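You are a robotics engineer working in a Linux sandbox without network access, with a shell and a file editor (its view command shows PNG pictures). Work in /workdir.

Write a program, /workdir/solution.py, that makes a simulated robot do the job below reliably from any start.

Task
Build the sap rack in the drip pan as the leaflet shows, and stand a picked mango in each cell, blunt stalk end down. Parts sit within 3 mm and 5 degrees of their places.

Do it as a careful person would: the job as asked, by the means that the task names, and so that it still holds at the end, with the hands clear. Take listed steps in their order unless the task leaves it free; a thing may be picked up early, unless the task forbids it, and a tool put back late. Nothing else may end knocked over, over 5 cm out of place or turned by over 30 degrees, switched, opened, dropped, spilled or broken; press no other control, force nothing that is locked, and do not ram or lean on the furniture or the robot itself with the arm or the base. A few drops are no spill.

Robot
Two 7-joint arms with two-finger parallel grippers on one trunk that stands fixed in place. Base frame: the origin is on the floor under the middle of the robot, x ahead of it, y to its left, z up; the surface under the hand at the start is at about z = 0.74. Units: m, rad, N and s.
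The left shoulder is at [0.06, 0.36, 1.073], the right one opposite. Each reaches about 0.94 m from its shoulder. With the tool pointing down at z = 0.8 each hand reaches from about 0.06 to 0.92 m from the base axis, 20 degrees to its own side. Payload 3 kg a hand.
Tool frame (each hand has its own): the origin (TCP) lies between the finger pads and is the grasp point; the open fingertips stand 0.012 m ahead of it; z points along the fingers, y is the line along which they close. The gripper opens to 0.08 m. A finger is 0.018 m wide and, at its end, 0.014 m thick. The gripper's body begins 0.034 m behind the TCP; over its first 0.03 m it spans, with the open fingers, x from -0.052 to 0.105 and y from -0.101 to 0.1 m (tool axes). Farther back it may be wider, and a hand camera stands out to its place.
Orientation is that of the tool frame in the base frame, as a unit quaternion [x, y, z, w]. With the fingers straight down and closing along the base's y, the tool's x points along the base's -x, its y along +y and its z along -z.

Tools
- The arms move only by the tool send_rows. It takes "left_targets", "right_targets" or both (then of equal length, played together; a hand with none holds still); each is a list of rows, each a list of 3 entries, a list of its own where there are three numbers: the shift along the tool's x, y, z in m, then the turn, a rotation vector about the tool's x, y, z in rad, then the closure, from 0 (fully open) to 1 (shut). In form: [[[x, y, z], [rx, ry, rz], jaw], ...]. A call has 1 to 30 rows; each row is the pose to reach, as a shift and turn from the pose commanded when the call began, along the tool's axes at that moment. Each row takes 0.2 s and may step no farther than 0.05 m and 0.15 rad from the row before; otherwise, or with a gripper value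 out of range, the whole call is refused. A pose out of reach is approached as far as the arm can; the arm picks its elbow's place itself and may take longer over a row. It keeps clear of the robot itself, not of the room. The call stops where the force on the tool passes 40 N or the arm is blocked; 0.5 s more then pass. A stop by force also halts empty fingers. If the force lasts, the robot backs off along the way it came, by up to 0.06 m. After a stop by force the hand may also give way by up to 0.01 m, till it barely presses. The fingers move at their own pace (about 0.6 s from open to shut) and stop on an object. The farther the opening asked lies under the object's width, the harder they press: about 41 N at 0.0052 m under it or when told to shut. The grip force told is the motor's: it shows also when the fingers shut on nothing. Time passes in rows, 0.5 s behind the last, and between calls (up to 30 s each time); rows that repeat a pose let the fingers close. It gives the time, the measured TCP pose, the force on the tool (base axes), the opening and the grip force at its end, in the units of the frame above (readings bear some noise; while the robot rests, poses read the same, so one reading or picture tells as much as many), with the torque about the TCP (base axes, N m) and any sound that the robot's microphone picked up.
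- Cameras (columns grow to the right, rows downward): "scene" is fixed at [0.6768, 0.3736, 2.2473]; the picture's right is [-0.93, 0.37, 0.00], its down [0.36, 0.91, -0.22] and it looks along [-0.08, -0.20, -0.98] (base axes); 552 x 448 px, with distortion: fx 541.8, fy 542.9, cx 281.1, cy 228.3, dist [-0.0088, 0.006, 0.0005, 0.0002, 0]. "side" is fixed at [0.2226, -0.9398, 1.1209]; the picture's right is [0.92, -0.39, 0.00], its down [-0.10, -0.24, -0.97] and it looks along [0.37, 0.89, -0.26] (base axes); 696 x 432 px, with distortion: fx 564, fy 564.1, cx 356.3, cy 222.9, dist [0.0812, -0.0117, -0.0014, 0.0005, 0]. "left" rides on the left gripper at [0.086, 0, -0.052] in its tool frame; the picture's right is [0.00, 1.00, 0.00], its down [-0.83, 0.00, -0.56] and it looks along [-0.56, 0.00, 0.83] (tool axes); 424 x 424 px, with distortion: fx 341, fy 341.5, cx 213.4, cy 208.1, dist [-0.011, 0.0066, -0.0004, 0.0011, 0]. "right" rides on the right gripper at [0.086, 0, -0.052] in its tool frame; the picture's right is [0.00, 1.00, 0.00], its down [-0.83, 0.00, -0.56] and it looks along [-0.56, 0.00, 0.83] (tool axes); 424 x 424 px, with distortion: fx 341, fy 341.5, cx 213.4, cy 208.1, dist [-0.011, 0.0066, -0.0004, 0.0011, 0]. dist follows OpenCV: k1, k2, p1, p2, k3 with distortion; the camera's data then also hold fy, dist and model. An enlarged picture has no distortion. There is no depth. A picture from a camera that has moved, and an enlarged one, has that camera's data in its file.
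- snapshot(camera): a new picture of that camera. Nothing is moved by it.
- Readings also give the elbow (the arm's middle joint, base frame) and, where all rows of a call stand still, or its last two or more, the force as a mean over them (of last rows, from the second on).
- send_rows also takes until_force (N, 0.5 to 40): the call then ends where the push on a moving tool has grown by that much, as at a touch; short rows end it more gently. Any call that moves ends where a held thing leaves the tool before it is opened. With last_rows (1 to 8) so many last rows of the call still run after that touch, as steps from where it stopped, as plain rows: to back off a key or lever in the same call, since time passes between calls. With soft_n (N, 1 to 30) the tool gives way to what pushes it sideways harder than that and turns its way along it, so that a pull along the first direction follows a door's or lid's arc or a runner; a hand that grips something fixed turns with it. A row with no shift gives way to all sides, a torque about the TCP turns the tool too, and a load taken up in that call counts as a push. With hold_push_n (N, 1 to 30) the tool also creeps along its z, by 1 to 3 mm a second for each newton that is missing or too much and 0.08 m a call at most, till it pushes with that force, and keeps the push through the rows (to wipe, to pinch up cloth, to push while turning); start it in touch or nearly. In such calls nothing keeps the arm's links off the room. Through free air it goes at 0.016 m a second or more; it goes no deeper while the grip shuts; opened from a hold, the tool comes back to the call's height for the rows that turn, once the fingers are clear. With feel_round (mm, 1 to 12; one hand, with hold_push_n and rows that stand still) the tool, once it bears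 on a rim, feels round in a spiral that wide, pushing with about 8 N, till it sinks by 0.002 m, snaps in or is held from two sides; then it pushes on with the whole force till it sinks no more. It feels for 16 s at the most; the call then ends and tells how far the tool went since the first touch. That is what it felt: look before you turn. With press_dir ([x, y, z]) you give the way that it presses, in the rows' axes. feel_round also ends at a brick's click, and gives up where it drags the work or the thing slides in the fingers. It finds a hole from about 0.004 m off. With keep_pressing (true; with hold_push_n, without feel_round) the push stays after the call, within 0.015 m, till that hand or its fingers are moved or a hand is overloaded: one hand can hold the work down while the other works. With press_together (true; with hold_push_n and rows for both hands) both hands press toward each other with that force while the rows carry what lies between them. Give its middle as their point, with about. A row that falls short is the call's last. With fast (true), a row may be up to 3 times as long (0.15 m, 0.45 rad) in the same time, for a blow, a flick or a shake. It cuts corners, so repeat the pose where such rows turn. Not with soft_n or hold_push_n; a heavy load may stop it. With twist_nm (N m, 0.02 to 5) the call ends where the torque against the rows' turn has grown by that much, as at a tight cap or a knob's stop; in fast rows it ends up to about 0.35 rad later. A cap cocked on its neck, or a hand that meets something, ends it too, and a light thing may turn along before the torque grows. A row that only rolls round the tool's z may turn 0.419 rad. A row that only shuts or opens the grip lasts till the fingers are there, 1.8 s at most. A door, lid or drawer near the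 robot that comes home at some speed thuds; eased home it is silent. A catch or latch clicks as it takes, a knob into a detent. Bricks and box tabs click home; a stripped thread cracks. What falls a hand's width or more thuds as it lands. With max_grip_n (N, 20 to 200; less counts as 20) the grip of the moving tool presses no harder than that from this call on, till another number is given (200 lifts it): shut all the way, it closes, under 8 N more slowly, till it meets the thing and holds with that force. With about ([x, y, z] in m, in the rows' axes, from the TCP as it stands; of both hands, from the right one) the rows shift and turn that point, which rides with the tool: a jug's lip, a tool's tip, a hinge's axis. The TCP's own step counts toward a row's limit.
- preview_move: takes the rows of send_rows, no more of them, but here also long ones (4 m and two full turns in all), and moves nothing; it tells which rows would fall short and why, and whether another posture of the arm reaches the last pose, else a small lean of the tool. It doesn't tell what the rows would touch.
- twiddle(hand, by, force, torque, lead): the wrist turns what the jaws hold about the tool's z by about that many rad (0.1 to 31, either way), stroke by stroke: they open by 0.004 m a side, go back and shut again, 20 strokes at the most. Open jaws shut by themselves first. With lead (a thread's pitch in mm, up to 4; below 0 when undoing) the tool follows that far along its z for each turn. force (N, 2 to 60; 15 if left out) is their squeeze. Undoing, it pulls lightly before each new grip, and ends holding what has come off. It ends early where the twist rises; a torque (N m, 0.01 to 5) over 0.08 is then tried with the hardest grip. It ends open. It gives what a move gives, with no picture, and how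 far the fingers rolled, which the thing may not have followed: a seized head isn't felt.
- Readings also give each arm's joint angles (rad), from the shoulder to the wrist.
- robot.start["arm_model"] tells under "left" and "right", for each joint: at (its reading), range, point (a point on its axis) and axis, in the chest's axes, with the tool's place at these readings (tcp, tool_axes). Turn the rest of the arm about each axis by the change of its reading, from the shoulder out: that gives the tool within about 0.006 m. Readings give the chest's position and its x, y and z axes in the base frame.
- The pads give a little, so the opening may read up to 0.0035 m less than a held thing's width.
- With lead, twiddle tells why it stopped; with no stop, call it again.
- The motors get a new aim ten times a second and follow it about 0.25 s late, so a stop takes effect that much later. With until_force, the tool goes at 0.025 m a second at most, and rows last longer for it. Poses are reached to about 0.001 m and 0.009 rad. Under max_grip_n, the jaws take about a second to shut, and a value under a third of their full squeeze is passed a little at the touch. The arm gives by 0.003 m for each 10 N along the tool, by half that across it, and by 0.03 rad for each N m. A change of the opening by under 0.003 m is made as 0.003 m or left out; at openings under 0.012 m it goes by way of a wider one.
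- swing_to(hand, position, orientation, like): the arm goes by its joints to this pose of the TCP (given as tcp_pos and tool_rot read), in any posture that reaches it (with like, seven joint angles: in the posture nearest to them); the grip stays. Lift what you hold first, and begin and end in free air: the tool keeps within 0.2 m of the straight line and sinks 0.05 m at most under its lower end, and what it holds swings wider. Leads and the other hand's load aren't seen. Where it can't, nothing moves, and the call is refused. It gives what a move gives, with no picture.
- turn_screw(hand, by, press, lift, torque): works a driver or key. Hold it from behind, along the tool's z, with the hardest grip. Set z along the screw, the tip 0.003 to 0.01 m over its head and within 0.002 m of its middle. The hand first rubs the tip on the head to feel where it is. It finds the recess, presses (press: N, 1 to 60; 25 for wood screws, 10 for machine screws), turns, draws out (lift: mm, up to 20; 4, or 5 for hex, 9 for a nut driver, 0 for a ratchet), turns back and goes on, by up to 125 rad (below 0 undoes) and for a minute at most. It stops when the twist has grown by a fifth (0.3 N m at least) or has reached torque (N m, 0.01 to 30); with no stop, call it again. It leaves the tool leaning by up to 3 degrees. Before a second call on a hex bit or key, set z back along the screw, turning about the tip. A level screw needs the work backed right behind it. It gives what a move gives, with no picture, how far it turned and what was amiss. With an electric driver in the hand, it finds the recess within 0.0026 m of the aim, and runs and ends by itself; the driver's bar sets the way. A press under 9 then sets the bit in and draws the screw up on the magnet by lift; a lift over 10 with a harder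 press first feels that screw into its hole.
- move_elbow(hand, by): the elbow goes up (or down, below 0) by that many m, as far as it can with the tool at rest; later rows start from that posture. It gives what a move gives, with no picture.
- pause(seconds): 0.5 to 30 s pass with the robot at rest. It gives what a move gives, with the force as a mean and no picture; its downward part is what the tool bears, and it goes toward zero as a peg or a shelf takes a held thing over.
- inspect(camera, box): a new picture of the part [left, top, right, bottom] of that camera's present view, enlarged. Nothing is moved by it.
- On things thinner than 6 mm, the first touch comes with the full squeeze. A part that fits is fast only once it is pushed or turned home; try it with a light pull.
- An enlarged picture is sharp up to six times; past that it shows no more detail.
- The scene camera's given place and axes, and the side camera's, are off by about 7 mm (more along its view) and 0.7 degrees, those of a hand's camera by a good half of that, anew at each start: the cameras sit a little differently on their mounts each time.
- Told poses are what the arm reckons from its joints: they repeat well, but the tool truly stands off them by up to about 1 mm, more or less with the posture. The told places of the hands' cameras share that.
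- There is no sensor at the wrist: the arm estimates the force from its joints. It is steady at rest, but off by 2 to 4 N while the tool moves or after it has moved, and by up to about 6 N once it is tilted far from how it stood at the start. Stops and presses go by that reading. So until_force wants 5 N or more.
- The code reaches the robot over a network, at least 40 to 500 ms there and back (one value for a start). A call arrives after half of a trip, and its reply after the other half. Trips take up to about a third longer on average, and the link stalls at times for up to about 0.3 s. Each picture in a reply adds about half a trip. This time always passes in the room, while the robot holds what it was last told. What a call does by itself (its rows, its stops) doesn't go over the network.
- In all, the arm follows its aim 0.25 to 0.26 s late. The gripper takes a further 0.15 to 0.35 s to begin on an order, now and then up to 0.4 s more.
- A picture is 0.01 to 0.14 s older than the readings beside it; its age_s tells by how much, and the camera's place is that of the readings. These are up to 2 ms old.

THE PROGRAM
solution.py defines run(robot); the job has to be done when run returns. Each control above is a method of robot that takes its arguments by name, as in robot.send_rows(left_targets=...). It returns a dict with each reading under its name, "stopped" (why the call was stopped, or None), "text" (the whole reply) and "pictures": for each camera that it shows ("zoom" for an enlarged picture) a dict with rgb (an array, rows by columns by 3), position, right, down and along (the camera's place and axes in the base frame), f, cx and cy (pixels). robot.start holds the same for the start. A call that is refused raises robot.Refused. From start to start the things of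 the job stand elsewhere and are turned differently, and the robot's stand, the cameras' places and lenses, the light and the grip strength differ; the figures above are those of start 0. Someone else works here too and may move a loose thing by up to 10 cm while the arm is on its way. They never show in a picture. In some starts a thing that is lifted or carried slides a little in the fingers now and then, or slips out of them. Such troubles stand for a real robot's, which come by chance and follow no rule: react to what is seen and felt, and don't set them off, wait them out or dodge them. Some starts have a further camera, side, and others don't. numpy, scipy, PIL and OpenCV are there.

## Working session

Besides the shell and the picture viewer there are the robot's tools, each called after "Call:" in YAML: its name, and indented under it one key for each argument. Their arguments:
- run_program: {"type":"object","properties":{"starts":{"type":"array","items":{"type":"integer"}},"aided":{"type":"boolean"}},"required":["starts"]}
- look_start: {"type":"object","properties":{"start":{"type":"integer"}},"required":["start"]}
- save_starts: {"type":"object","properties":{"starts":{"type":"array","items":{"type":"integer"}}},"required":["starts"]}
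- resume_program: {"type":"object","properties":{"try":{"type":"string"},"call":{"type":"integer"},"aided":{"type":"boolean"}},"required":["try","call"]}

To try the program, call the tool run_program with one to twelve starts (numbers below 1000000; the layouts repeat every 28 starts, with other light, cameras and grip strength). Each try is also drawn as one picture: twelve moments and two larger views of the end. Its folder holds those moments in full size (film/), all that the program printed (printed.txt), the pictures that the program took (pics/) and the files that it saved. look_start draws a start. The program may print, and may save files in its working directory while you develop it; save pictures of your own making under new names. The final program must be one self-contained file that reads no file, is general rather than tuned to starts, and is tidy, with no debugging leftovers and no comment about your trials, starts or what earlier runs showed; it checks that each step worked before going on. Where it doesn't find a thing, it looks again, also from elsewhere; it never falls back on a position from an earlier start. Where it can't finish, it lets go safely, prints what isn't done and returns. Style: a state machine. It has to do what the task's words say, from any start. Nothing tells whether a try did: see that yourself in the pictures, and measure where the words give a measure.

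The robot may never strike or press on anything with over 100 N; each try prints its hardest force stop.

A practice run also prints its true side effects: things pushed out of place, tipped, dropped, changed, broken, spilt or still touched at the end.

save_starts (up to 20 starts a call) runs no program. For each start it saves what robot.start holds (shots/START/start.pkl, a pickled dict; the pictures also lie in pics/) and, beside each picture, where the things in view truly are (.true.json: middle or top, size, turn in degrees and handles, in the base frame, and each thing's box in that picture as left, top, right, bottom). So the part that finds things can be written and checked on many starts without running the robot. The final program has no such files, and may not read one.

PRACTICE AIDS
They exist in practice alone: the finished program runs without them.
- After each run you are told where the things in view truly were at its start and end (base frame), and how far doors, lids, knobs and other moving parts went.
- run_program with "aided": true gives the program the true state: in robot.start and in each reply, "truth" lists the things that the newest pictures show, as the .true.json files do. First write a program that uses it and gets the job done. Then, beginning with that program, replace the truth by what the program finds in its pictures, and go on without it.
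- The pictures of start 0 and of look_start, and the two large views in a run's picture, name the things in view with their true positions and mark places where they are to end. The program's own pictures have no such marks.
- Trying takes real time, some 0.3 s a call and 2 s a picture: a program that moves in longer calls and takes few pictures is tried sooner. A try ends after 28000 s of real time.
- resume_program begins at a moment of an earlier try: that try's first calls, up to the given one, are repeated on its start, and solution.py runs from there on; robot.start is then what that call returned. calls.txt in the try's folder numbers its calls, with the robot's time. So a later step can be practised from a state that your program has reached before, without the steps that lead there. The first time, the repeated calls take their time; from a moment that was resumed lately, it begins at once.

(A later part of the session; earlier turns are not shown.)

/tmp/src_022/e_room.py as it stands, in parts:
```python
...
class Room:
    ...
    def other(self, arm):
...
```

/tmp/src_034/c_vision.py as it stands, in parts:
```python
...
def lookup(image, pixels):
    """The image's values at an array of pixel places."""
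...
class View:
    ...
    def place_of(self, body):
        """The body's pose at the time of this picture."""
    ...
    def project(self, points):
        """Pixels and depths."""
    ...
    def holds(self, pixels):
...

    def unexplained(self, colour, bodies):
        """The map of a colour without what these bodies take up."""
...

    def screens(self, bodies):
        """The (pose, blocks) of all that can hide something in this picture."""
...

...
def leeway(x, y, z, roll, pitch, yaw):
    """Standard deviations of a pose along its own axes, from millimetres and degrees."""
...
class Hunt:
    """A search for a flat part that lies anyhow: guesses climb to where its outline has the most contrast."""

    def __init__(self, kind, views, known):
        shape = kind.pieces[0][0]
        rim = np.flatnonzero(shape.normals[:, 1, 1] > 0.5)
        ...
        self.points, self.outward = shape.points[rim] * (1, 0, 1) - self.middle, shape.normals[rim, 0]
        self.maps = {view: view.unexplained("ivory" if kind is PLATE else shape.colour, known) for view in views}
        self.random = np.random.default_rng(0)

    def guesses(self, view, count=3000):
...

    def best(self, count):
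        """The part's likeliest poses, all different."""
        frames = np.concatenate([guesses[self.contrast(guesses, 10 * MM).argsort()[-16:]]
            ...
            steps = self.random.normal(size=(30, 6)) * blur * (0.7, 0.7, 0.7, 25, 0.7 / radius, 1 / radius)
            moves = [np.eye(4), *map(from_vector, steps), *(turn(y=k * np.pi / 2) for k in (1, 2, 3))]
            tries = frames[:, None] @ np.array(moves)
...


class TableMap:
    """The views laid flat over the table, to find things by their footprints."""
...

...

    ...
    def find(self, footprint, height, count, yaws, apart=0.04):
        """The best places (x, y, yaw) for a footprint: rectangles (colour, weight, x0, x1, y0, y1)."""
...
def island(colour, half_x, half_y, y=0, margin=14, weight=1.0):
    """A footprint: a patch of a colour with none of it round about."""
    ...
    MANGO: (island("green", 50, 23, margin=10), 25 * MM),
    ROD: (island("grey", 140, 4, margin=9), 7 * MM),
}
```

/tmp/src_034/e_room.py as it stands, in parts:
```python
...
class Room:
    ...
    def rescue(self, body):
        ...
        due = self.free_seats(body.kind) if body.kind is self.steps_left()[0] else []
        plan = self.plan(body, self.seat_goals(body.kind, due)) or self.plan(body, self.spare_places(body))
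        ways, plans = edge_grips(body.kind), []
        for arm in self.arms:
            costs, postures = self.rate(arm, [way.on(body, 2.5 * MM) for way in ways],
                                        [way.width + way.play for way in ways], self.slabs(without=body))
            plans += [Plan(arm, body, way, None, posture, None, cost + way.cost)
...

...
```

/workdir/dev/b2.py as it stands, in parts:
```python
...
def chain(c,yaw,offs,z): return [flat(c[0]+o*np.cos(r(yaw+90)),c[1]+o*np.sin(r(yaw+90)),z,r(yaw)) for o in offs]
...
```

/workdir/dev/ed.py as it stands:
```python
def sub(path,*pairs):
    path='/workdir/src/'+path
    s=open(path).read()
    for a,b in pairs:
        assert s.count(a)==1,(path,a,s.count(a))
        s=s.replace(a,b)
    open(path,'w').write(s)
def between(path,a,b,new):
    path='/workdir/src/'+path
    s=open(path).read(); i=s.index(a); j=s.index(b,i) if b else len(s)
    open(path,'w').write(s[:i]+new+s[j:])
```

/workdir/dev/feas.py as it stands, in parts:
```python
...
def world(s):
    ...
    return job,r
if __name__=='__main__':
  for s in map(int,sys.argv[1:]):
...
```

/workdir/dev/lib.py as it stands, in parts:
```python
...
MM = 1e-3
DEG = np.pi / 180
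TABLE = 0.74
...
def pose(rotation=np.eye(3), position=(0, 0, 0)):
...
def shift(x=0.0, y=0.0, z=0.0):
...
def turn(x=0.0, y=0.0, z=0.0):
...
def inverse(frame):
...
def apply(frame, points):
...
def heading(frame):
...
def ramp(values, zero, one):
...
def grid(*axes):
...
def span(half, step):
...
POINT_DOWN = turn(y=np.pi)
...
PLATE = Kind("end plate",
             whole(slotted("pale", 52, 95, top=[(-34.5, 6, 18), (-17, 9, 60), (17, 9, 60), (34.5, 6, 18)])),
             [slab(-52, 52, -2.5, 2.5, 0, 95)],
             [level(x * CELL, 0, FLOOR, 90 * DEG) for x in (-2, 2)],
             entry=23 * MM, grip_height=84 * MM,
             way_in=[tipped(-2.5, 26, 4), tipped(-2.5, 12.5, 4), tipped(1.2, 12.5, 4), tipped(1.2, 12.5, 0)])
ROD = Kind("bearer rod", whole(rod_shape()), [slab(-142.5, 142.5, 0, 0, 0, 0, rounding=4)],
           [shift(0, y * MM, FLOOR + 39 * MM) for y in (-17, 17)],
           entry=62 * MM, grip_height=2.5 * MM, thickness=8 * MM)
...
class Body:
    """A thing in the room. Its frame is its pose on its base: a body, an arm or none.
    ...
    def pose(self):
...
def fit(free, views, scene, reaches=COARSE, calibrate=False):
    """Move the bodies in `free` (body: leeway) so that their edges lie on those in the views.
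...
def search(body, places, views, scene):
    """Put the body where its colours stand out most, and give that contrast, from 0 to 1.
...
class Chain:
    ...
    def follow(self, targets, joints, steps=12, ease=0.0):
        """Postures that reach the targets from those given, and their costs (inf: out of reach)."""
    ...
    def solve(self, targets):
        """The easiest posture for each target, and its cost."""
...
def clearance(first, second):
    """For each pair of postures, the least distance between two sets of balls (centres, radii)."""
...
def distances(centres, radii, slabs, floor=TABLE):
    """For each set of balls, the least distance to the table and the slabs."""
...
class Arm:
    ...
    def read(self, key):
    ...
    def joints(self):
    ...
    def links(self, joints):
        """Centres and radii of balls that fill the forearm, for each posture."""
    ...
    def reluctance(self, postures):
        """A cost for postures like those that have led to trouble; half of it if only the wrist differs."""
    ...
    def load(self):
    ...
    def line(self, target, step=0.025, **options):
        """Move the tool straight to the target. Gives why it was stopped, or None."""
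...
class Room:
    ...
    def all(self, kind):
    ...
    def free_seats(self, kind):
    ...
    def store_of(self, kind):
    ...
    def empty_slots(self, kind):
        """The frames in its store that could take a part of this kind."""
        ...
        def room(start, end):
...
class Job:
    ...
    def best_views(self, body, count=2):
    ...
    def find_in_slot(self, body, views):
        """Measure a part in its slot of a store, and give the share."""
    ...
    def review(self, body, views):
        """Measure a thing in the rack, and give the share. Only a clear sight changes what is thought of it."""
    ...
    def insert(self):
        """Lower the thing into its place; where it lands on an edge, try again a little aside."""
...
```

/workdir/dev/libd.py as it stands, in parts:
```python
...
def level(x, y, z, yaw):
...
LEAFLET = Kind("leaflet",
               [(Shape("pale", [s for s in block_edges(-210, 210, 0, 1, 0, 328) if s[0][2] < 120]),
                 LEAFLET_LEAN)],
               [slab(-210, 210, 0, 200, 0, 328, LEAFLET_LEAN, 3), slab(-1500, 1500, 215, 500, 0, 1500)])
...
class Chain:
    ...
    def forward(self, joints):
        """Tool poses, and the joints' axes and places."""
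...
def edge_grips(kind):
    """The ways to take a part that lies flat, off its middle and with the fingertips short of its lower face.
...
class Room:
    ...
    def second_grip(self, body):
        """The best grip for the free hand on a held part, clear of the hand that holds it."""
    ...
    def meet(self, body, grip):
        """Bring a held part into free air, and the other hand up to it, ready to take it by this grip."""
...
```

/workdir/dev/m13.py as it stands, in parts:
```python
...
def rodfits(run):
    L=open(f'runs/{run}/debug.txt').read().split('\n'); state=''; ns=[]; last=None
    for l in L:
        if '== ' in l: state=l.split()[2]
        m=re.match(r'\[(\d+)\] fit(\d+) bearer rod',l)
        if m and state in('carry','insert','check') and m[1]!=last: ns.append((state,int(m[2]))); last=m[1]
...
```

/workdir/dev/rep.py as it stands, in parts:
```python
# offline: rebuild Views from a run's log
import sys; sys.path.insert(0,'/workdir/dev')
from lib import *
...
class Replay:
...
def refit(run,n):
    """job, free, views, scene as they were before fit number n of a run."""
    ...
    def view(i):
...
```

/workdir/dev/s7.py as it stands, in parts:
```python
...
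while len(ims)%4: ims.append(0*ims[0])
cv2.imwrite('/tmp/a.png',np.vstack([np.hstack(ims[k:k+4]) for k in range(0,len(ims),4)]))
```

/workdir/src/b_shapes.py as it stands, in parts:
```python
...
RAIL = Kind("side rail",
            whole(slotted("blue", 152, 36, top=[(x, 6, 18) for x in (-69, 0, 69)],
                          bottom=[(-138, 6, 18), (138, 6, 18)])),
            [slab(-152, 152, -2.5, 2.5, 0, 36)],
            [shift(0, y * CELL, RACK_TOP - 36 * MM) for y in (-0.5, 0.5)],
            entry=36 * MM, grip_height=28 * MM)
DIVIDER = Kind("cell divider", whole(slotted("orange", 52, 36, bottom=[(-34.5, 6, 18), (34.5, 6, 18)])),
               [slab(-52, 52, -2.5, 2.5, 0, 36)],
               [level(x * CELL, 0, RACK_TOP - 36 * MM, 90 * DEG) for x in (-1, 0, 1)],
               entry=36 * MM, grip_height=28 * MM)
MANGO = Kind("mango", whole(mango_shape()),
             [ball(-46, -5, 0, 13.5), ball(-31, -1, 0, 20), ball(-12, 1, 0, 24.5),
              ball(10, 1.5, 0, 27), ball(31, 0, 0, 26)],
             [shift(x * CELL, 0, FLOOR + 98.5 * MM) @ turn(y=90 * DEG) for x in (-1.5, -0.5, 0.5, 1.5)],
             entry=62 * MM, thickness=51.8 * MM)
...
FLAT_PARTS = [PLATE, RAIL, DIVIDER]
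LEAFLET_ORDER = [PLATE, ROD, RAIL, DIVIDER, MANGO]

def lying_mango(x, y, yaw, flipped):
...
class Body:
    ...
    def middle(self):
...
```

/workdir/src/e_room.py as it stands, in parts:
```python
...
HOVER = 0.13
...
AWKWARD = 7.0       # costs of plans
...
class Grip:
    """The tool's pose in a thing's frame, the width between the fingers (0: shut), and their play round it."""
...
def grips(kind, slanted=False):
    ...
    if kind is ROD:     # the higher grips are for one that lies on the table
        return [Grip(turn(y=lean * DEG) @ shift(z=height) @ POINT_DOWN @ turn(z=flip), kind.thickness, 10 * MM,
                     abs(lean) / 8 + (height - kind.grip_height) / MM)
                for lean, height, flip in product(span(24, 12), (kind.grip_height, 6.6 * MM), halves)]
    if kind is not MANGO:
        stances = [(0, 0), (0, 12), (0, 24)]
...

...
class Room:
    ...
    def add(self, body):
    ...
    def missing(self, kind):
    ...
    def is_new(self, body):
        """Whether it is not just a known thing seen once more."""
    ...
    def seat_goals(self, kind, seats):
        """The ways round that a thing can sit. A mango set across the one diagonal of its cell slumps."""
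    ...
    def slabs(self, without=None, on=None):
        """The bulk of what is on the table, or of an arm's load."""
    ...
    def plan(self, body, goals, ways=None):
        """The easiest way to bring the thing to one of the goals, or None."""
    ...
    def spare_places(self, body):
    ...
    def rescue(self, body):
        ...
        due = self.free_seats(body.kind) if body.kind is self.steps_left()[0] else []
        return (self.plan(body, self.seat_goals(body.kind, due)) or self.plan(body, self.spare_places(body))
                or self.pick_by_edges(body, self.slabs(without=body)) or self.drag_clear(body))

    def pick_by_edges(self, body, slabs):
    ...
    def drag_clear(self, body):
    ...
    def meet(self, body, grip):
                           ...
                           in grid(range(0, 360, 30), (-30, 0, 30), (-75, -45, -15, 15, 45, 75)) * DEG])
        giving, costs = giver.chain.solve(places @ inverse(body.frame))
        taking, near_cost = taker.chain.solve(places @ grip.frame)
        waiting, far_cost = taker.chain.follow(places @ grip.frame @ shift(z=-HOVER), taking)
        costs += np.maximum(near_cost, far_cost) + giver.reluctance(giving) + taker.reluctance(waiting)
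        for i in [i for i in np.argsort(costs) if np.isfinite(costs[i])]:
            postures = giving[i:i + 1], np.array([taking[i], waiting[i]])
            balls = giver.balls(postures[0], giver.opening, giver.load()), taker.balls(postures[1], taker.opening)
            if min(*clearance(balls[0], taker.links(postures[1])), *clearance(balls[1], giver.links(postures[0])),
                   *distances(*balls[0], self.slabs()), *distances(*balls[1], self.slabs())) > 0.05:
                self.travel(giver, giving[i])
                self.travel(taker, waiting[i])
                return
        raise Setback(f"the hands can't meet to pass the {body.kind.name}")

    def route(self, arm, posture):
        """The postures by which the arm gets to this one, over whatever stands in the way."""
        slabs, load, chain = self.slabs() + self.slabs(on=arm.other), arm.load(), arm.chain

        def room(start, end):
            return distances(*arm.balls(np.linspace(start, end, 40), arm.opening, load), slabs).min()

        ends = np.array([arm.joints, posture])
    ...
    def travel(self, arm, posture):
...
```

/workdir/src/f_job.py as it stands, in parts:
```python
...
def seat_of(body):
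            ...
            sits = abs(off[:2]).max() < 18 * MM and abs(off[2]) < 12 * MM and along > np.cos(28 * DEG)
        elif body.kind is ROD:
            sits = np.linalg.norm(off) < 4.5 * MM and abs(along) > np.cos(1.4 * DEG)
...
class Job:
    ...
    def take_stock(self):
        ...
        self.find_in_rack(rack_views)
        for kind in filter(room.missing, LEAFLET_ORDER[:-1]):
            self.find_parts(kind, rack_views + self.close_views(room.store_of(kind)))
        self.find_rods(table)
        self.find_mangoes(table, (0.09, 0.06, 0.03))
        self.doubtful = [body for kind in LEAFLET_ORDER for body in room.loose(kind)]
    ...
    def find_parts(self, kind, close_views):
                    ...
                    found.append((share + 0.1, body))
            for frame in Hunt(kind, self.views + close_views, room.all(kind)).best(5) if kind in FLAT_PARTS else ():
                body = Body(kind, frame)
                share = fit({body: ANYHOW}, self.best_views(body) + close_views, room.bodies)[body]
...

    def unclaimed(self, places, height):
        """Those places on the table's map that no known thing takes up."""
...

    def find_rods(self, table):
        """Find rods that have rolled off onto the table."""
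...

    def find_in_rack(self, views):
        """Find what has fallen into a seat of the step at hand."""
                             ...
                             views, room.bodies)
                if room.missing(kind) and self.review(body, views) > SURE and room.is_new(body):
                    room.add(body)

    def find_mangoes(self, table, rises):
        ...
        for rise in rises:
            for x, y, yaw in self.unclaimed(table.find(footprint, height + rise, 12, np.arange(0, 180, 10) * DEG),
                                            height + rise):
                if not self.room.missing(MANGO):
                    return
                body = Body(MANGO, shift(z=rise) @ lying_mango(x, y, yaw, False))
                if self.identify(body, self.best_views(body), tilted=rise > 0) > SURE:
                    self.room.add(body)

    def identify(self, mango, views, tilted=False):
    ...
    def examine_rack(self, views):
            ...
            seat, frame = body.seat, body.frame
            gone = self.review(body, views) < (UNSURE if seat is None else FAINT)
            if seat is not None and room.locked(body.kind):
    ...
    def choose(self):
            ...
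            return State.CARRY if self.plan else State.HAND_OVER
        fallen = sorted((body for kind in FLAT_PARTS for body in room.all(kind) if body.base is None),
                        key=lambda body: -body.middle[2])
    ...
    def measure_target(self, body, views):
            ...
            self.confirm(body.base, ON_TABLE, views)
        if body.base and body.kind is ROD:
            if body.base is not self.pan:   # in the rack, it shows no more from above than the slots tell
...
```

```bash
cd /workdir; cat > dev/t4.py <<'E'
import sys,re,time; sys.path.insert(0,'/workdir/dev')
from rep import *
def stock(run,after):
    """job at the first take_stock after this call, and its close views"""
    L=open(f'runs/{run}/debug.txt').read().split('\n')
    call=lambda l:int(l[1:l.index(']')])
    L=[l for l in L if l.startswith('[')]
    i0=next(i for i,l in enumerate(L) if '== survey' in l and call(l)>=after)
    i1=next(i for i in range(i0,len(L)) if '== take_stock' in L[i]); i2=next(i for i in range(i1+1,len(L)) if '== ' in L[i])
    n=[int(re.search(r'fit(\d+)',l)[1]) for l in L[i1:i2] if ' fit' in l][-1]
    job,free,_,B=refit(run,n); job.room.bodies=[b for b in B if b not in free or b.base and b in B[:-1]]
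    for b in B:
        if b not in job.room.bodies and b.base: b.base.riders.remove(b)
    pics=lambda a,b:[job.view(i) for i in range(a+1,b+1) if job.log[i-1][0]=='inspect']
    job.views=pics(call(L[i0]),call(L[i1]))
    return job,pics(call(L[i1]),call(L[i2]))
if __name__=='__main__':
    ims=[]
    for run,c in (('036_start67',152),('036_start68',254),('036_start70',150),('036_start73',143)):
        job,close=stock(run,c); print([(b.kind.name,b.seat) for b in job.room.all(ROD)],len(job.views),len(close))
        for v in [job.views[2]]+close[:1]:
            k=cv2.getStructuringElement(cv2.MORPH_ELLIPSE,(15,15)); g=v.maps['grey']; L=np.log(v.rgb.mean(2)+8)
            m=np.maximum(cv2.morphologyEx(g,cv2.MORPH_TOPHAT,k),g*ramp(cv2.morphologyEx(L,cv2.MORPH_CLOSE,k)-cv2.morphologyEx(L,cv2.MORPH_OPEN,k),0.1,0.4))
            ims+=[v.picture['rgb'][...,::-1],np.dstack([m*255]*3).astype(np.uint8)]
    cv2.imwrite('/tmp/a.png',np.vstack([np.hstack(ims[k:k+4]) for k in range(0,len(ims),4)]))
E
python3 dev/t4.py
```

```text
[('bearer rod', None)] 7 4
[('bearer rod', None)] 8 4
[('bearer rod', None)] 7 4
[('bearer rod', None)] 7 4
```

View /tmp/a.png

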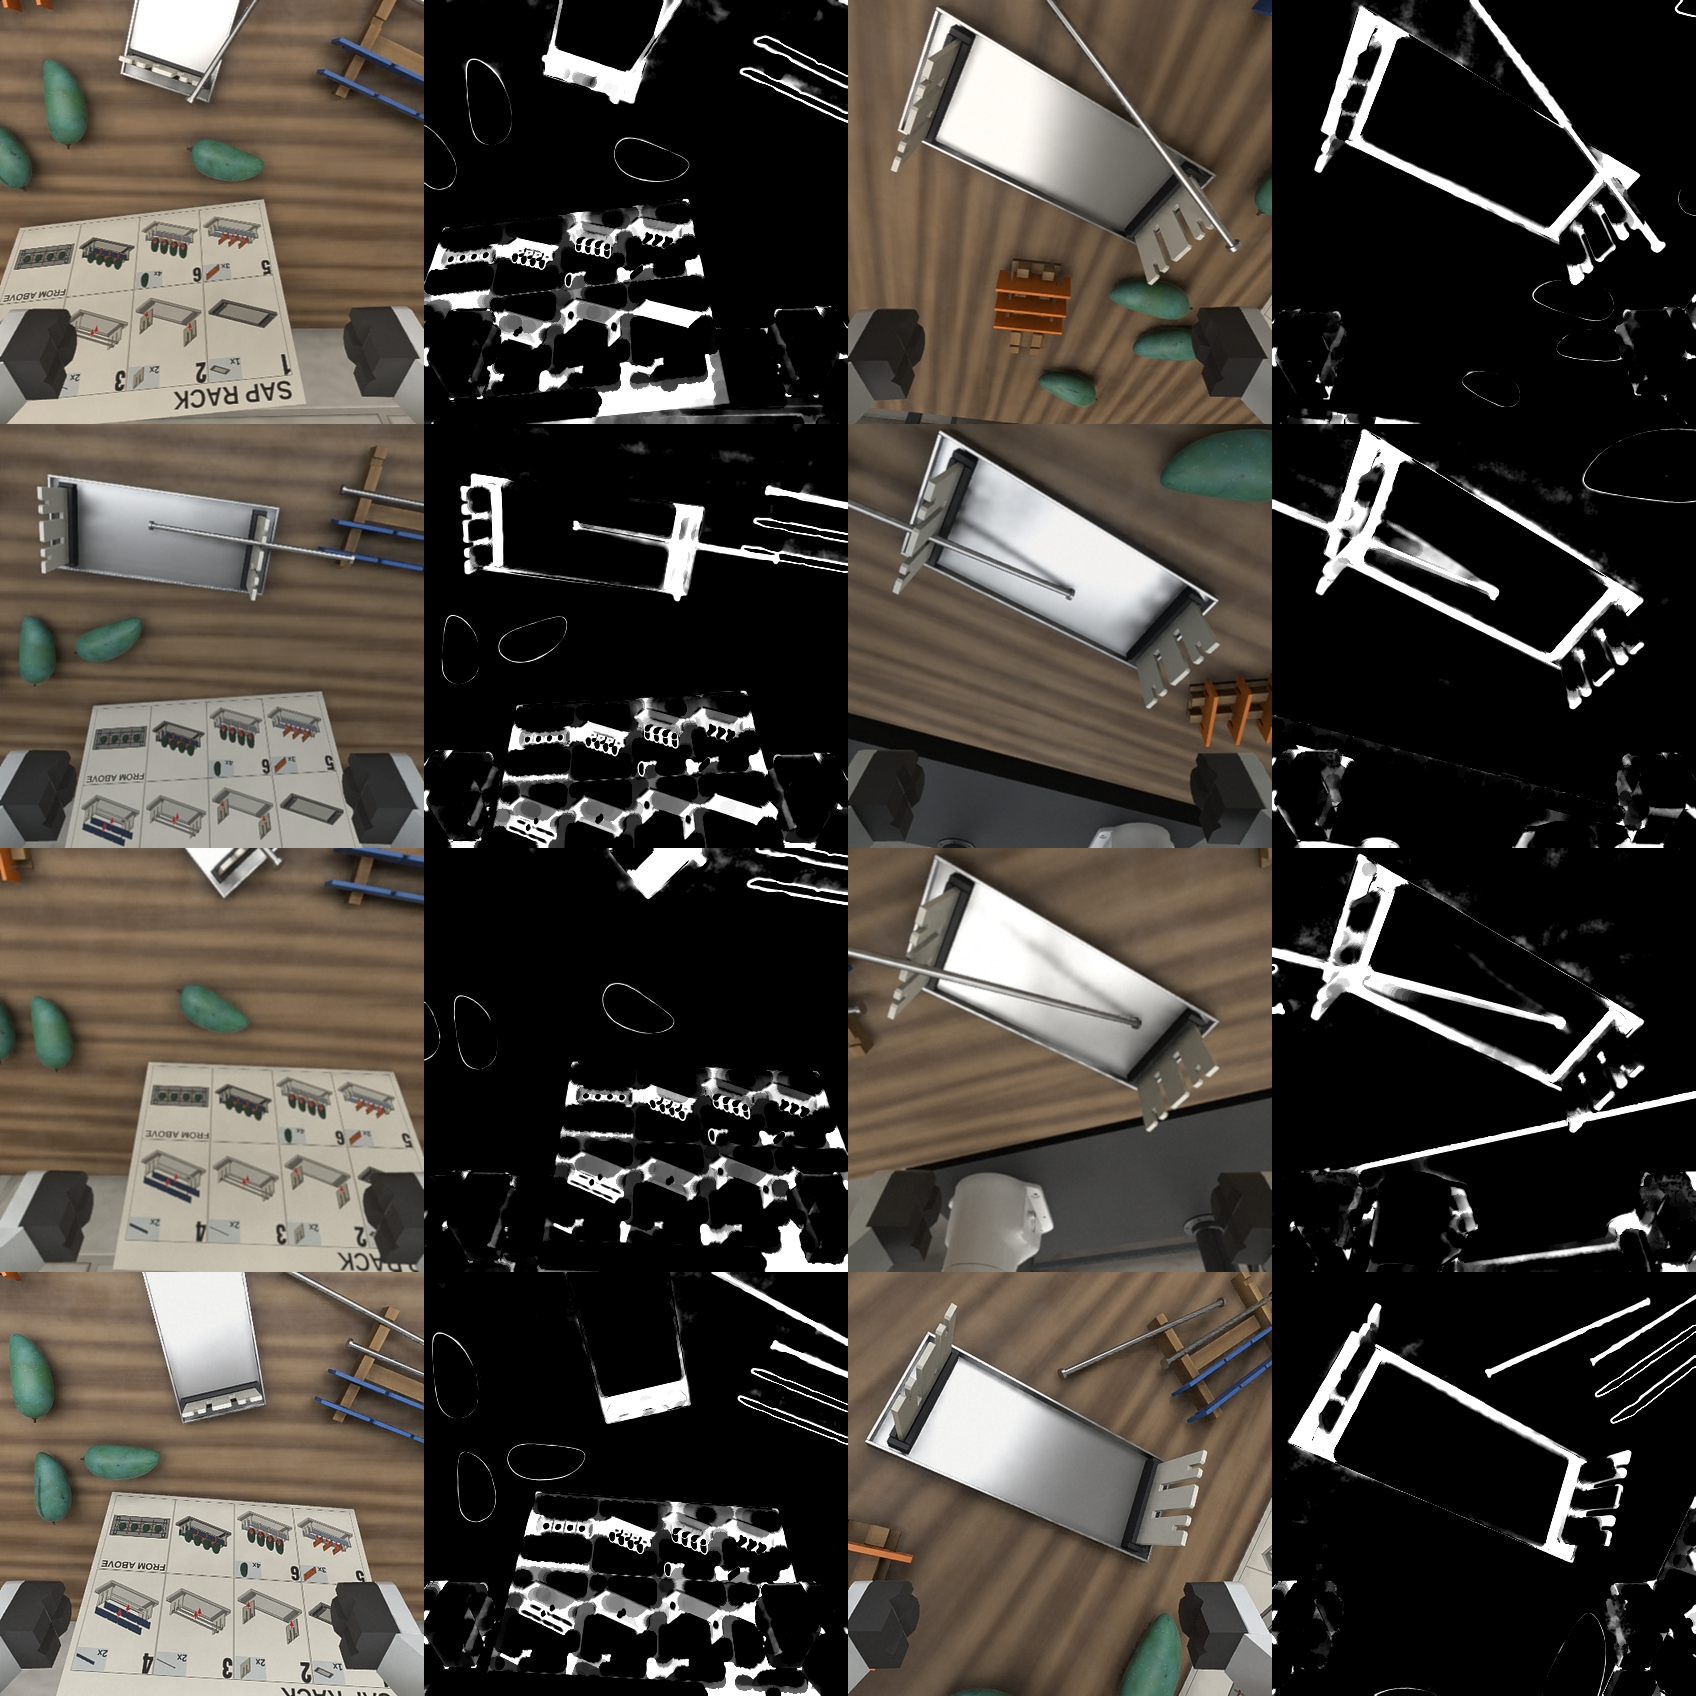

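```bash
cd /workdir/dev; python3 - <<'E'
from ed import *
between('c_vision.py','    def unexplained(self, colour, bodies):','    def screens(self, bodies):','''    def thin_lines(self):
        """A map of the thin grey things, both on other colours and on other shades of grey."""
        disc = cv2.getStructuringElement(cv2.MORPH_ELLIPSE, (15, 15))
        grey, light = self.maps["grey"], np.log(self.rgb.mean(axis=2) + 8)
        streaks = cv2.morphologyEx(light, cv2.MORPH_CLOSE, disc) - cv2.morphologyEx(light, cv2.MORPH_OPEN, disc)
        return np.maximum(cv2.morphologyEx(grey, cv2.MORPH_TOPHAT, disc), grey * ramp(streaks, 0.1, 0.4))

    def unexplained(self, values, bodies):
        """A map without what these bodies take up. The pan's thin floor doesn't count."""
        taken = np.zeros(values.shape, np.uint8)
        for body in bodies:
            for frame, half, rounding in body.kind.slabs:
                corners = grid(*np.outer(half + rounding, (-1, 1)))
                pixels, depth = self.project(apply(self.place_of(body) @ frame, corners))
                if depth.min() > 0.02 and half[2] + rounding > 2 * MM:
                    cv2.fillConvexPoly(taken, cv2.convexHull(pixels.round().astype(np.int32)), 1)
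        square = np.ones((3, 3))
        return cv2.morphologyEx(values * (1 - cv2.dilate(taken, square)), cv2.MORPH_OPEN, square)

''')
sub('c_vision.py',
('''        self.maps = {view: view.unexplained("ivory" if kind is PLATE else shape.colour, known) for view in views}
        self.random = np.random.default_rng(0)
''','''        colour, twins = "ivory" if kind is PLATE else shape.colour, [body for body in known if body.kind is kind]
        self.maps = {view: view.unexplained(view.maps[colour], twins) for view in views}
'''),
('''contrast."""

    def __init__(self, kind, views, known):''','''contrast."""
    random = np.random.default_rng(0)

    def __init__(self, kind, views, known):'''),
('''class TableMap:''','''class RodHunt(Hunt):
    """The same for a rod, which shows as a thin line."""

    def __init__(self, views, known):
        self.middle, self.points = np.zeros(3), grid(span(0.145, 0.0145), [0], [0])
        solid = [body for body in known if body.kind.pieces]
        self.maps = {view: view.unexplained(view.thin_lines(), solid) for view in views}

    def contrast(self, frames, blur):
        points = self.points @ frames[:, :3, :3].transpose(0, 2, 1) + frames[:, None, :3, 3]
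        total, count = 0, 1.5
        for view, lines in self.maps.items():
            pixels = view.project(points)[0]
            seen = view.holds(pixels) & (points[..., 2] > TABLE)
            total += (seen * lookup(cv2.GaussianBlur(lines, (0, 0), 350 * blur + 1), pixels)).mean(axis=1)
            count += seen.mean(axis=1)
        return total / count


class TableMap:'''),
('''    ROD: (island("grey", 140, 4, margin=9), 7 * MM),
''',''))
E
cd ..; ./build.sh debug; cat > dev/t5.py <<'E'
import sys; sys.path.insert(0,'/workdir/dev')
from t4 import *
for run,c,tr in (('036_start67',152,(525,188,801)),('036_start68',254,(593,168,781)),('036_start70',150,(446,119,806)),('036_start73',143,(560,350,759)),('036_start72',188,(529,24,784)),('036_start69',219,(497,23,784))):
    job,close=stock(run,c); room=job.room; t=time.time()
    H=RodHunt(job.views+close,room.bodies); fr=H.best(4); print(run,len(room.all(ROD)),f'{time.time()-t:.0f}s')
    for f in fr:
        b=Body(ROD,f); s=fit({b:leeway(5,3,3,0.01,2,2)},job.best_views(b)+close,room.bodies)[b]
        print('  ',f'{H.contrast(f[None],2*MM)[0]:.2f}',f[:3,3]/MM-tr,f'{heading(f)/DEG:.0f} {np.degrees(np.arcsin(f[2,0])):.1f} | {s:.2f}',b.frame[:3,3]/MM-tr,f'{np.degrees(np.arcsin(b.frame[2,0])):.1f}')
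E
python3 dev/t5.py
```

```text
036_start67 1 3s
   0.53 [-76.5   53.37 -36.27] 145 -21.5 | 0.38 [-75.65  53.27 -36.46] -21.3
   0.52 [-53.22  36.61 -24.44] -35 21.7 | 0.43 [-52.71  36.84 -25.5 ] 21.4
   0.52 [-37.06  25.21 -17.03] -36 22.4 | 0.39 [-36.5   25.13 -17.74] 21.4
   0.51 [-3.52  1.18 -0.26] -35 21.8 | 0.52 [-1.45 -0.15 -0.64] 21.9
036_start68 1 3s
   0.44 [ 0.19 -2.77  0.79] -97 -13.3 | 0.63 [ 0.31 -1.81  1.14] -12.9
   0.41 [ -3.06 -31.02  -7.93] -97 -14.7 | 0.36 [ -2.84 -31.25  -7.98] -14.6
   0.40 [ -17.22 -152.63  -41.09] -96 -16.6 | 0.44 [ -17.77 -152.42  -40.86] -17.2
   0.40 [-615.62 -144.5    13.07] -180 -20.3 | 0.37 [-615.43 -143.69   12.2 ] -20.2
036_start70 1 3s
   0.47 [-263.01  105.03  -51.45] -90 0.2 | 0.44 [-263.23  104.25  -52.91] -0.6
   0.47 [-263.48  133.61  -51.92] -91 -0.9 | 0.47 [-263.07  133.89  -52.78] -0.7
   0.47 [-264.53  165.29  -52.92] -86 3.2 | 0.44 [-263.43  165.96  -52.97] 2.8
   0.45 [-63.13 -58.37 -37.72] -137 -23.6 | 0.51 [-64.03 -58.26 -36.26] -22.8
036_start73 1 3s
   0.70 [-0.04  0.62  3.24] -115 -4.7 | 0.65 [-0.3   0.15  1.46] -4.7
   0.65 [10.48 22.64  4.52] -115 -5.0 | 0.29 [10.47 22.45  3.99] -5.0
   0.65 [ -9.65 -19.83  -1.37] 65 7.9 | 0.31 [ -9.26 -18.88  -0.1 ] 6.6
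   0.64 [-19.37 -39.75  -4.15] 65 7.4 | 0.37 [-19.44 -40.34  -3.05] 6.0
036_start72 1 2s
   0.41 [-8.52 46.79 -1.42] 99 0.1 | 0.41 [-9.33 46.63 -0.52] -0.2
   0.39 [-3.74 17.23 -0.37] -81 0.3 | 0.52 [-3.58 18.08  1.75] 0.2
   0.38 [ 0.9  -9.97 -1.25] -81 -0.3 | 0.67 [  0.62 -10.31   0.38] -0.4
   0.38 [-395.3  -230.27   27.56] -149 -23.9 | 0.40 [-395.15 -229.01   26.33] -24.3
036_start69 1 2s
   0.36 [ 242.53 -715.45   23.41] -41 -39.3 | 0.04 [ 242.61 -715.37   23.41] -39.3
   0.34 [ 257.35 -726.77    9.54] -40 -37.4 | 0.03 [ 257.52 -726.7     9.6 ] -37.5
   0.32 [ 267.34 -738.15   -4.83] 138 39.9 | 0.04 [ 267.07 -738.05   -5.1 ] 39.5
   0.32 [-127.58 -650.11    7.34] -108 -18.6 | 0.38 [-128.09 -650.14    7.14] -19.2
```

```bash
cd /workdir/dev; python3 - <<'E'
from ed import *
between('c_vision.py','class RodHunt(Hunt):','class TableMap:','''class RodHunt(Hunt):
    """The same for a rod, which shows as a thin line that ends where it does."""
    LOW, HIGH = (0.24, -0.66, TABLE), (1.05, 0.66, TABLE + 0.2)     # the table's edges make such lines too

    def __init__(self, views, known):
        self.middle, self.points = np.zeros(3), grid(span(0.18, 0.012), [0], [0])
        solid = [body for body in known if body.kind.pieces]
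        self.maps = {view: view.unexplained(view.thin_lines(), solid) for view in views}

    def contrast(self, frames, blur):
        points = self.points @ frames[:, :3, :3].transpose(0, 2, 1) + frames[:, None, :3, 3]
        on_rod = abs(self.points[:, 0]) < 0.147
        signs = np.where(on_rod, ((points > self.LOW) & (points < self.HIGH)).all(axis=2), -1)
        total, count = 0, 2.0
        for view, lines in self.maps.items():
            pixels = view.project(points)[0]
            seen = view.holds(pixels)
            total += (signs * seen * lookup(cv2.GaussianBlur(lines, (0, 0), 350 * blur + 1), pixels)).mean(axis=1)
            count += (seen * on_rod).mean(axis=1)
        return total / count


''')
sub('c_vision.py',('''        return np.maximum(cv2.morphologyEx(grey, cv2.MORPH_TOPHAT, disc), grey * ramp(streaks, 0.1, 0.4))''',
'''        lines = np.maximum(cv2.morphologyEx(grey, cv2.MORPH_TOPHAT, disc), grey * ramp(streaks, 0.1, 0.4))
        return lines * ramp(self.rgb.mean(axis=2), 20, 40)'''),
('''*(turn(y=k * np.pi / 2) for k in (1, 2, 3))]''','''*(turn(y=k * np.pi / 2) for k in (1, 2, 3)),
                     *(shift(k * blur) for k in (-8, -3, 3, 8))]'''))
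E
cd ..; ./build.sh debug; python3 dev/t5.py
```

```text
036_start67 1 6s
   0.46 [-0.07 -0.74  1.36] 145 -21.6 | 0.62 [ 0.15 -0.86 -0.13] -21.5
   0.40 [-40.96  28.83 -19.37] 145 -20.5 | 0.39 [-40.91  28.64 -19.79] -20.8
   0.21 [ 17.08  14.68 -29.62] 159 -1.0 | 0.10 [ 16.41  14.74 -29.74] -1.7
   0.21 [-44.88  33.2    5.55] -37 2.5 | 0.23 [-45.24  33.11   4.92] 3.1
036_start68 1 6s
   0.39 [0.96 1.83 1.83] 83 12.9 | 0.64 [0.72 0.96 1.73] 12.3
   0.22 [ 26.36 179.61  37.43] 82 10.2 | 0.31 [ 25.97 180.11  37.06] 9.6
   0.21 [ -17.77 -143.79  -33.61] 83 14.1 | 0.43 [ -17.88 -142.45  -33.57] 15.1
   0.21 [-20.83 124.29  75.67] 127 47.0 | 0.14 [-20.57 123.35  74.36] 46.7
036_start70 1 5s
   0.37 [-0.52 -0.68  0.61] -137 -22.6 | 0.73 [-0.78 -1.44  0.49] -22.8
   0.30 [-54.54 -51.06 -30.58] 43 21.5 | 0.55 [-54.65 -50.02 -30.35] 21.7
   0.21 [ 493.25 -273.84   33.55] 153 32.4 | 0.00 [ 493.29 -273.39   34.37] 32.1
   0.21 [ 563.83 -271.75  -16.66] -97 4.9 | 0.35 [ 566.19 -271.93  -13.22] 4.8
036_start73 1 6s
   0.62 [0.12 0.4  3.29] -115 -4.4 | 0.62 [-0.19  0.12  1.71] -4.6
   0.17 [ 234.25 -900.3    89.07] -28 -39.1 | 0.36 [ 234.92 -899.25   87.45] -39.3
   0.13 [-245.2  -904.34   76.61] -94 -60.3 | 0.28 [-244.38 -906.59   77.59] -59.3
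   0.11 [ 264.27 -925.9    67.96] 146 35.6 | 0.21 [ 263.13 -926.32   68.2 ] 35.9
036_start72 1 5s
   0.35 [-6.61 33.91 -0.53] -81 -0.1 | 0.29 [-6.48 35.29  1.48] -0.0
   0.27 [-10.76   3.19  21.17] -69 -26.7 | 0.36 [-10.59   3.29  22.38] -26.9
   0.18 [12.28 22.28 31.49] 90 18.5 | 0.24 [12.05 23.17 32.23] 17.7
   0.17 [ 8.61  5.85 58.36] 93 34.7 | 0.24 [ 9.    6.72 59.28] 34.9
036_start69 1 4s
   0.22 [-21.99   6.7   -0.98] -16 -0.3 | 0.30 [-20.09   5.86  -0.74] -0.7
   0.15 [-100.98   28.64    1.43] 166 2.2 | 0.41 [-101.8    28.52    0.97] 1.5
   0.15 [-120.87   33.56    2.71] -14 -2.6 | 0.47 [-121.72   33.37    2.17] -2.4
   0.15 [-108.04   -8.27   71.91] 95 -61.1 | 0.31 [-108.2    -7.     70.03] -61.3
```

```bash
cd /workdir; cat > dev/t5.py <<'E'
import sys; sys.path.insert(0,'/workdir/dev')
from t4 import *
for run,c in (('036_start67',152),('036_start67',240),('036_start68',254),('036_start68',500),('036_start70',150),('036_start73',143),('036_start73',216),('036_start72',188),('036_start69',219)):
    job,close=stock(run,c); room=job.room; t=time.time()
    H=RodHunt(job.views+close,room.bodies); out=[]
    for seat in room.free_seats(ROD):
        b=Body(ROD,ROD.seats[seat],room.pan); c0=H.contrast(b.pose[None],2*MM)[0]; s=job.review(b,close[:2]); out.append(f'seat{seat} {c0:.2f} {H.contrast(b.pose[None],2*MM)[0]:.2f} {s:.2f} {b.seat}')
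    for f in room.empty_slots(ROD):
        b=Body(ROD,f,room.store_of(ROD)); s=job.find_in_slot(b,job.best_views(b)+close); out.append(f'slot {H.contrast(b.pose[None],2*MM)[0]:.2f} {s:.2f}')
    f=H.best(1)[0]; out.append(f'hunt {H.contrast(f[None],2*MM)[0]:.2f}')
    print(run,c,len(room.all(ROD)),' | '.join(out))
E
python3 dev/t5.py
```

```text
036_start67 152 1 seat0 0.00 0.00 0.17 None | seat1 0.00 0.00 0.24 None | slot 0.00 0.00 | hunt 0.46
036_start67 240 1 seat0 0.00 0.00 0.19 None | slot 0.00 0.01 | slot 0.00 0.00 | hunt 0.44
036_start68 254 1 seat0 0.00 0.00 0.35 None | seat1 0.08 0.08 0.40 None | slot 0.00 0.01 | hunt 0.39
036_start68 500 1 seat0 0.00 0.00 0.37 None | seat1 0.06 0.06 0.36 None | slot 0.00 0.00 | slot 0.00 0.03 | hunt 0.33
036_start70 150 1 seat0 0.07 0.07 0.33 None | seat1 0.01 0.01 0.37 None | slot 0.00 0.00 | hunt 0.37
036_start73 143 1 seat0 0.00 0.00 0.30 None | seat1 0.00 0.00 0.17 None | slot 0.20 0.17 | hunt 0.63
036_start73 216 1 seat0 0.00 0.00 0.35 None | slot 0.27 0.22 | slot 0.00 0.00 | hunt 0.62
036_start72 188 1 seat1 0.34 0.33 0.85 1 | slot 0.00 0.03 | slot 0.00 0.00 | hunt 0.36
036_start69 219 1 seat0 0.21 0.21 0.82 0 | slot 0.00 0.00 | slot -0.00 0.00 | hunt 0.22
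```

```bash
cd /workdir/dev; python3 - <<'E'
from ed import *
sub('c_vision.py',
('''    def best(self, count):
        """The part's likeliest poses, all different."""''','''    def best(self, count=5):
        """The part's likeliest poses, all different."""'''),
('''            count += (seen * on_rod).mean(axis=1)
        return total / count
''','''            count += (seen * on_rod).mean(axis=1)
        return total / count

    def best(self, count=1):
        return [frame @ turn(x=np.arctan2(-frame[2, 1], frame[2, 2])) for frame in super().best(count)]
'''))
between('f_job.py','    def find_rods(self, table):','    def find_in_rack(self, views):','')
between('f_job.py','    def unclaimed(self, places, height):','    def find_in_rack(self, views):','')
sub('f_job.py',
('''        self.find_rods(table)
''',''),
('''            for frame in Hunt(kind, self.views + close_views, room.all(kind)).best(5) if kind in FLAT_PARTS else ():
''','''            views = self.views + close_views
            for frame in (RodHunt(views, room.bodies) if kind is ROD else Hunt(kind, views, room.bodies)).best():
'''),
('''                if room.missing(kind) and self.review(body, views) > SURE and room.is_new(body):
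''','''                needed = SURE if kind is MANGO else CERTAIN
                if room.missing(kind) and self.review(body, views) > needed and room.is_new(body):
'''),
('''            for x, y, yaw in self.unclaimed(table.find(footprint, height + rise, 12, np.arange(0, 180, 10) * DEG),
                                            height + rise):
                if not self.room.missing(MANGO):
                    return
                body = Body(MANGO, shift(z=rise) @ lying_mango(x, y, yaw, False))
                if self.identify(body, self.best_views(body), tilted=rise > 0) > SURE:
                    self.room.add(body)
''','''            for x, y, yaw in table.find(footprint, height + rise, 12, np.arange(0, 180, 10) * DEG):
                body = Body(MANGO, shift(z=rise) @ lying_mango(x, y, yaw, False))
                if (self.room.missing(MANGO) and distances(body.middle[None], 0, self.room.slabs(), floor=0) > 0.01
                        and self.identify(body, self.best_views(body), tilted=rise > 0) > SURE):
                    self.room.add(body)
'''),
('''(UNSURE if seat is None else FAINT)''','''(CERTAIN if seat is None else FAINT)'''),
('''for kind in FLAT_PARTS for body in room.all(kind) if body.base is None),''','''for kind in PARTS for body in room.all(kind) if body.base is None),'''),
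('''filter(room.missing, LEAFLET_ORDER[:-1])''','''filter(room.missing, PARTS)'''),
('''        if body.base and body.kind is ROD:''','''        if body.kind is ROD:'''))
sub('b_shapes.py',('''LEAFLET_ORDER = [PLATE, ROD, RAIL, DIVIDER, MANGO]''','''PARTS = [PLATE, ROD, RAIL, DIVIDER]
LEAFLET_ORDER = PARTS + [MANGO]'''))
sub('e_room.py',
('''        return [Grip(turn(y=lean * DEG) @ shift(z=height) @ POINT_DOWN @ turn(z=flip), kind.thickness, 10 * MM,
                     abs(lean) / 8 + (height - kind.grip_height) / MM)
                for lean, height, flip in product(span(24, 12), (kind.grip_height, 6.6 * MM), halves)]
''','''        return [Grip(shift(x * MM) @ turn(y=lean * DEG) @ shift(z=height) @ POINT_DOWN @ turn(z=flip),
                     kind.thickness, 10 * MM, abs(lean) / 8 + abs(x) / 15 + (height - kind.grip_height) / MM)
                for x, lean, height, flip in product(span(80 * slanted, 40), span(24, 12),
                                                     (kind.grip_height, 6.6 * MM), halves)]
'''),
('''        return (self.plan(body, self.seat_goals(body.kind, due)) or self.plan(body, self.spare_places(body))
                or self.pick_by_edges(body, self.slabs(without=body)) or self.drag_clear(body))
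''','''        plan = self.plan(body, self.seat_goals(body.kind, due)) or self.plan(body, self.spare_places(body))
        if plan or body.kind is ROD:
            return plan
        return self.pick_by_edges(body, self.slabs(without=body)) or self.drag_clear(body)
'''),
('''        giving, costs = giver.chain.solve(places @ inverse(body.frame))
        taking, near_cost = taker.chain.solve(places @ grip.frame)
        waiting, far_cost = taker.chain.follow(places @ grip.frame @ shift(z=-HOVER), taking)
        costs += np.maximum(near_cost, far_cost) + giver.reluctance(giving) + taker.reluctance(waiting)
        for i in [i for i in np.argsort(costs) if np.isfinite(costs[i])]:
            postures = giving[i:i + 1], np.array([taking[i], waiting[i]])
            balls = giver.balls(postures[0], giver.opening, giver.load()), taker.balls(postures[1], taker.opening)
            if min(*clearance(balls[0], taker.links(postures[1])), *clearance(balls[1], giver.links(postures[0])),
                   *distances(*balls[0], self.slabs()), *distances(*balls[1], self.slabs())) > 0.05:
                self.travel(giver, giving[i])
                self.travel(taker, waiting[i])
                return
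''','''        costs, postures = 0, []
        for arm, tools in ((giver, places @ inverse(body.frame)), (taker, places @ grip.frame)):
            near, near_cost = arm.chain.solve(tools)
            far, far_cost = arm.chain.follow(tools @ shift(z=-HOVER), near)
            crossed = ramp(arm.side * (tools @ shift(z=-2 * HOVER))[:, 1, 3], 0.12, 0)
            costs = costs + np.maximum(near_cost, far_cost) + arm.reluctance(far) + 2 * AWKWARD * crossed
            postures.append(np.stack([near, far], axis=1))
        for i in [i for i in np.argsort(costs) if np.isfinite(costs[i])]:
            giving, taking = postures[0][i, :1], postures[1][i]
            balls = giver.balls(giving, giver.opening, giver.load()), taker.balls(taking, taker.opening)
            if min(*clearance(balls[0], taker.links(taking)), *clearance(balls[1], giver.links(giving)),
                   *distances(*balls[0], self.slabs()), *distances(*balls[1], self.slabs())) > 0.05:
                self.travel(giver, giving[0])
                self.travel(taker, taking[1])
                return
'''),
('''        def room(start, end):
            return distances(*arm.balls(np.linspace(start, end, 40), arm.opening, load), slabs).min()
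''','''        other = arm.other.balls(arm.other.joints[None], arm.other.opening)

        def room(start, end):
            centres, radii = arm.balls(np.linspace(start, end, 40), arm.opening, load)
            return min(distances(centres, radii, slabs).min(), clearance((centres, radii), other).min() if load else 1)
'''),
('''arm.load(), arm.chain

''','''arm.load(), arm.chain
'''))
E
cd ..; ./build.sh debug; cat dev/s5.py; python3 dev/s5.py | tail -30
```

```text
import sys,time; sys.path.insert(0,'/workdir/dev')
from feas import *
job,r=world(0); room=job.room; room.bodies.append(Body(LEAFLET,level(0.82,0.03,TABLE,-np.pi/2)))
room.travel=lambda arm,q: got.append(q)
for kind in FLAT_PARTS:
    for arm in job.arms:
        o=[]
        for way in edge_grips(kind):
            b=Body(kind,inverse(way.frame),arm); arm.riders=[b]
            arm.link.readings=dict(r.start,**{arm.name+'_gripper_width':way.width})
            try:
                g=room.second_grip(b); t=f"{g.frame[0,3]/MM:.0f}/{np.degrees(np.arccos(-g.frame[2,2])):.0f}"
                if len(o)%8<2: got=[]; room.meet(b,g); t+='+'
            except Setback as e: t='NO' if 'room' in str(e) else 'NOMEET'
            o.append(f"{way.frame[0,3]/MM:.0f}{'c' if way.frame[0,0]*way.frame[0,3]>0 else 'b'}:{t}")
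            arm.riders=[]
        print(kind.name,arm.name,*o[:32])
end plate right -19c:0/0+ -19b:0/0+ 19c:0/0 19b:0/0 19b:0/0 19c:0/0 -19b:0/0 -19c:0/0 -15c:-44/12+ -15b:-44/12+ 15c:44/12 15b:44/12 15b:44/12 15c:44/12 -15b:-44/12 -15c:-44/12 -17c:20/12+ -17b:20/12+ 17c:-20/12 17b:-20/12 17b:-20/12 17c:-20/12 -17b:20/12 -17c:20/12 -17c:-44/12+ -17b:-44/12+ 17c:44/12 17b:44/12 17b:44/12 17c:44/12 -17b:-44/12 -17c:-44/12
end plate left -19c:0/0+ -19b:0/0+ 19c:0/0 19b:0/0 19b:0/0 19c:0/0 -19b:0/0 -19c:0/0 -15c:-44/12+ -15b:-44/12+ 15c:44/12 15b:44/12 15b:44/12 15c:44/12 -15b:-44/12 -15c:-44/12 -17c:20/12+ -17b:20/12+ 17c:-20/12 17b:-20/12 17b:-20/12 17c:-20/12 -17b:20/12 -17c:20/12 -17c:-44/12+ -17b:-44/12+ 17c:44/12 17b:44/12 17b:44/12 17c:44/12 -17b:-44/12 -17c:-44/12
side rail right -48c:0/0+ -48b:0/0+ 48c:0/0 48b:0/0 48b:0/0 48c:0/0 -48b:0/0 -48c:0/0 -52c:44/24+ -52b:0/12+ 52c:-44/24 52b:0/12 52b:0/12 52c:0/12 -52b:0/12 -52c:0/12 -84c:0/0+ -84b:0/0+ 84c:0/0 84b:0/0 84b:0/12 84c:0/12 -84b:0/12 -84c:0/12 -88c:20/12+ -88b:0/0+ 88c:-20/12 88b:0/0 88b:-20/12 88c:0/12 -88b:20/12 -88c:0/12
side rail left -48c:0/0+ -48b:0/0+ 48c:0/0 48b:0/0 48b:0/0 48c:0/0 -48b:0/0 -48c:0/0 -52c:0/12+ -52b:0/12+ 52c:0/12 52b:0/12 52b:0/12 52c:-44/24 -52b:0/12 -52c:44/24 -84c:0/12+ -84b:0/12+ 84c:0/12 84b:0/12 84b:0/0 84c:0/0 -84b:0/0 -84c:0/0 -88c:0/12+ -88b:20/12+ 88c:0/12 88b:-20/12 88b:0/0 88c:-20/12 -88b:0/0 -88c:20/12
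cell divider right -45c:0/0+ -45b:0/0+ 45c:0/0 45b:0/0 45b:0/0 45c:0/0 -45b:0/0 -45c:0/0 -40c:44/36+ -40b:20/12+ 40c:-44/36 40b:-20/12 40b:-20/12 40c:-20/12 -40b:20/12 -40c:20/12 -25c:20/12+ -25b:20/12+ 25c:-20/12 25b:-20/12 25b:-44/12 25c:-44/12 -25b:44/12 -25c:44/12 -20c:44/60+ -20b:44/12+ 20c:-44/60 20b:-44/12 20b:-44/12 20c:-44/12 -20b:44/12 -20c:44/12
cell divider left -45c:0/0+ -45b:0/0+ 45c:0/0 45b:0/0 45b:0/0 45c:0/0 -45b:0/0 -45c:0/0 -40c:20/12+ -40b:20/12+ 40c:-20/12 40b:-20/12 40b:-20/12 40c:-44/36 -40b:20/12 -40c:44/36 -25c:44/12+ -25b:44/12+ 25c:-44/12 25b:-44/12 25b:-20/12 25c:-20/12 -25b:20/12 -25c:20/12 -20c:44/12+ -20b:44/12+ 20c:-44/12 20b:-44/12 20b:-44/12 20c:-44/60 -20b:44/12 -20c:44/60
```

```bash
cd /workdir; cat > dev/t6.py <<'E'
import sys,time; sys.path.insert(0,'/workdir/dev')
from feas import *
job,r=world(0); room=job.room; room.bodies.append(Body(LEAFLET,level(0.82,0.03,TABLE,-np.pi/2)))
room.travel=lambda arm,q: got.append((arm,q))
for kind in FLAT_PARTS:
    for arm in job.arms:
        o=[]
        for way in edge_grips(kind)[::3][:8]:
            b=Body(kind,inverse(way.frame),arm); arm.riders=[b]
            arm.link.readings=dict(r.start,**{arm.name+'_gripper_width':way.width})
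            g=room.second_grip(b); got=[]; room.meet(b,g)
            o.append('/'.join(f"{a.side*(a.chain.forward(q[None])[0][0]@shift(z=-d))[1,3]*100:.0f}" for (a,q),d in zip(got,(0.26,0.13))))
            arm.riders=[]
        print(kind.name,arm.name,*o)
E
python3 dev/t6.py; (cat dev/libd.py dev/sab.py; echo "SAB_KINDS=[ROD,RAIL]; SAB_MODES=['store','way','way','goal']; SAB_SEED=1") > solution.py
```

```text
end plate right 13/24 21/21 13/24 16/25 22/19 19/26 16/23 19/24
end plate left 13/24 13/24 13/24 12/30 19/26 16/25 19/24 16/23
side rail right 17/20 17/20 14/13 18/20 18/20 18/20 13/24 22/20
side rail left 17/20 14/13 17/20 18/20 18/20 18/19 22/20 13/24
cell divider right 17/20 17/20 14/13 18/20 18/20 18/20 12/20 22/12
cell divider left 17/20 14/13 17/20 18/20 18/20 18/17 22/12 12/20
```

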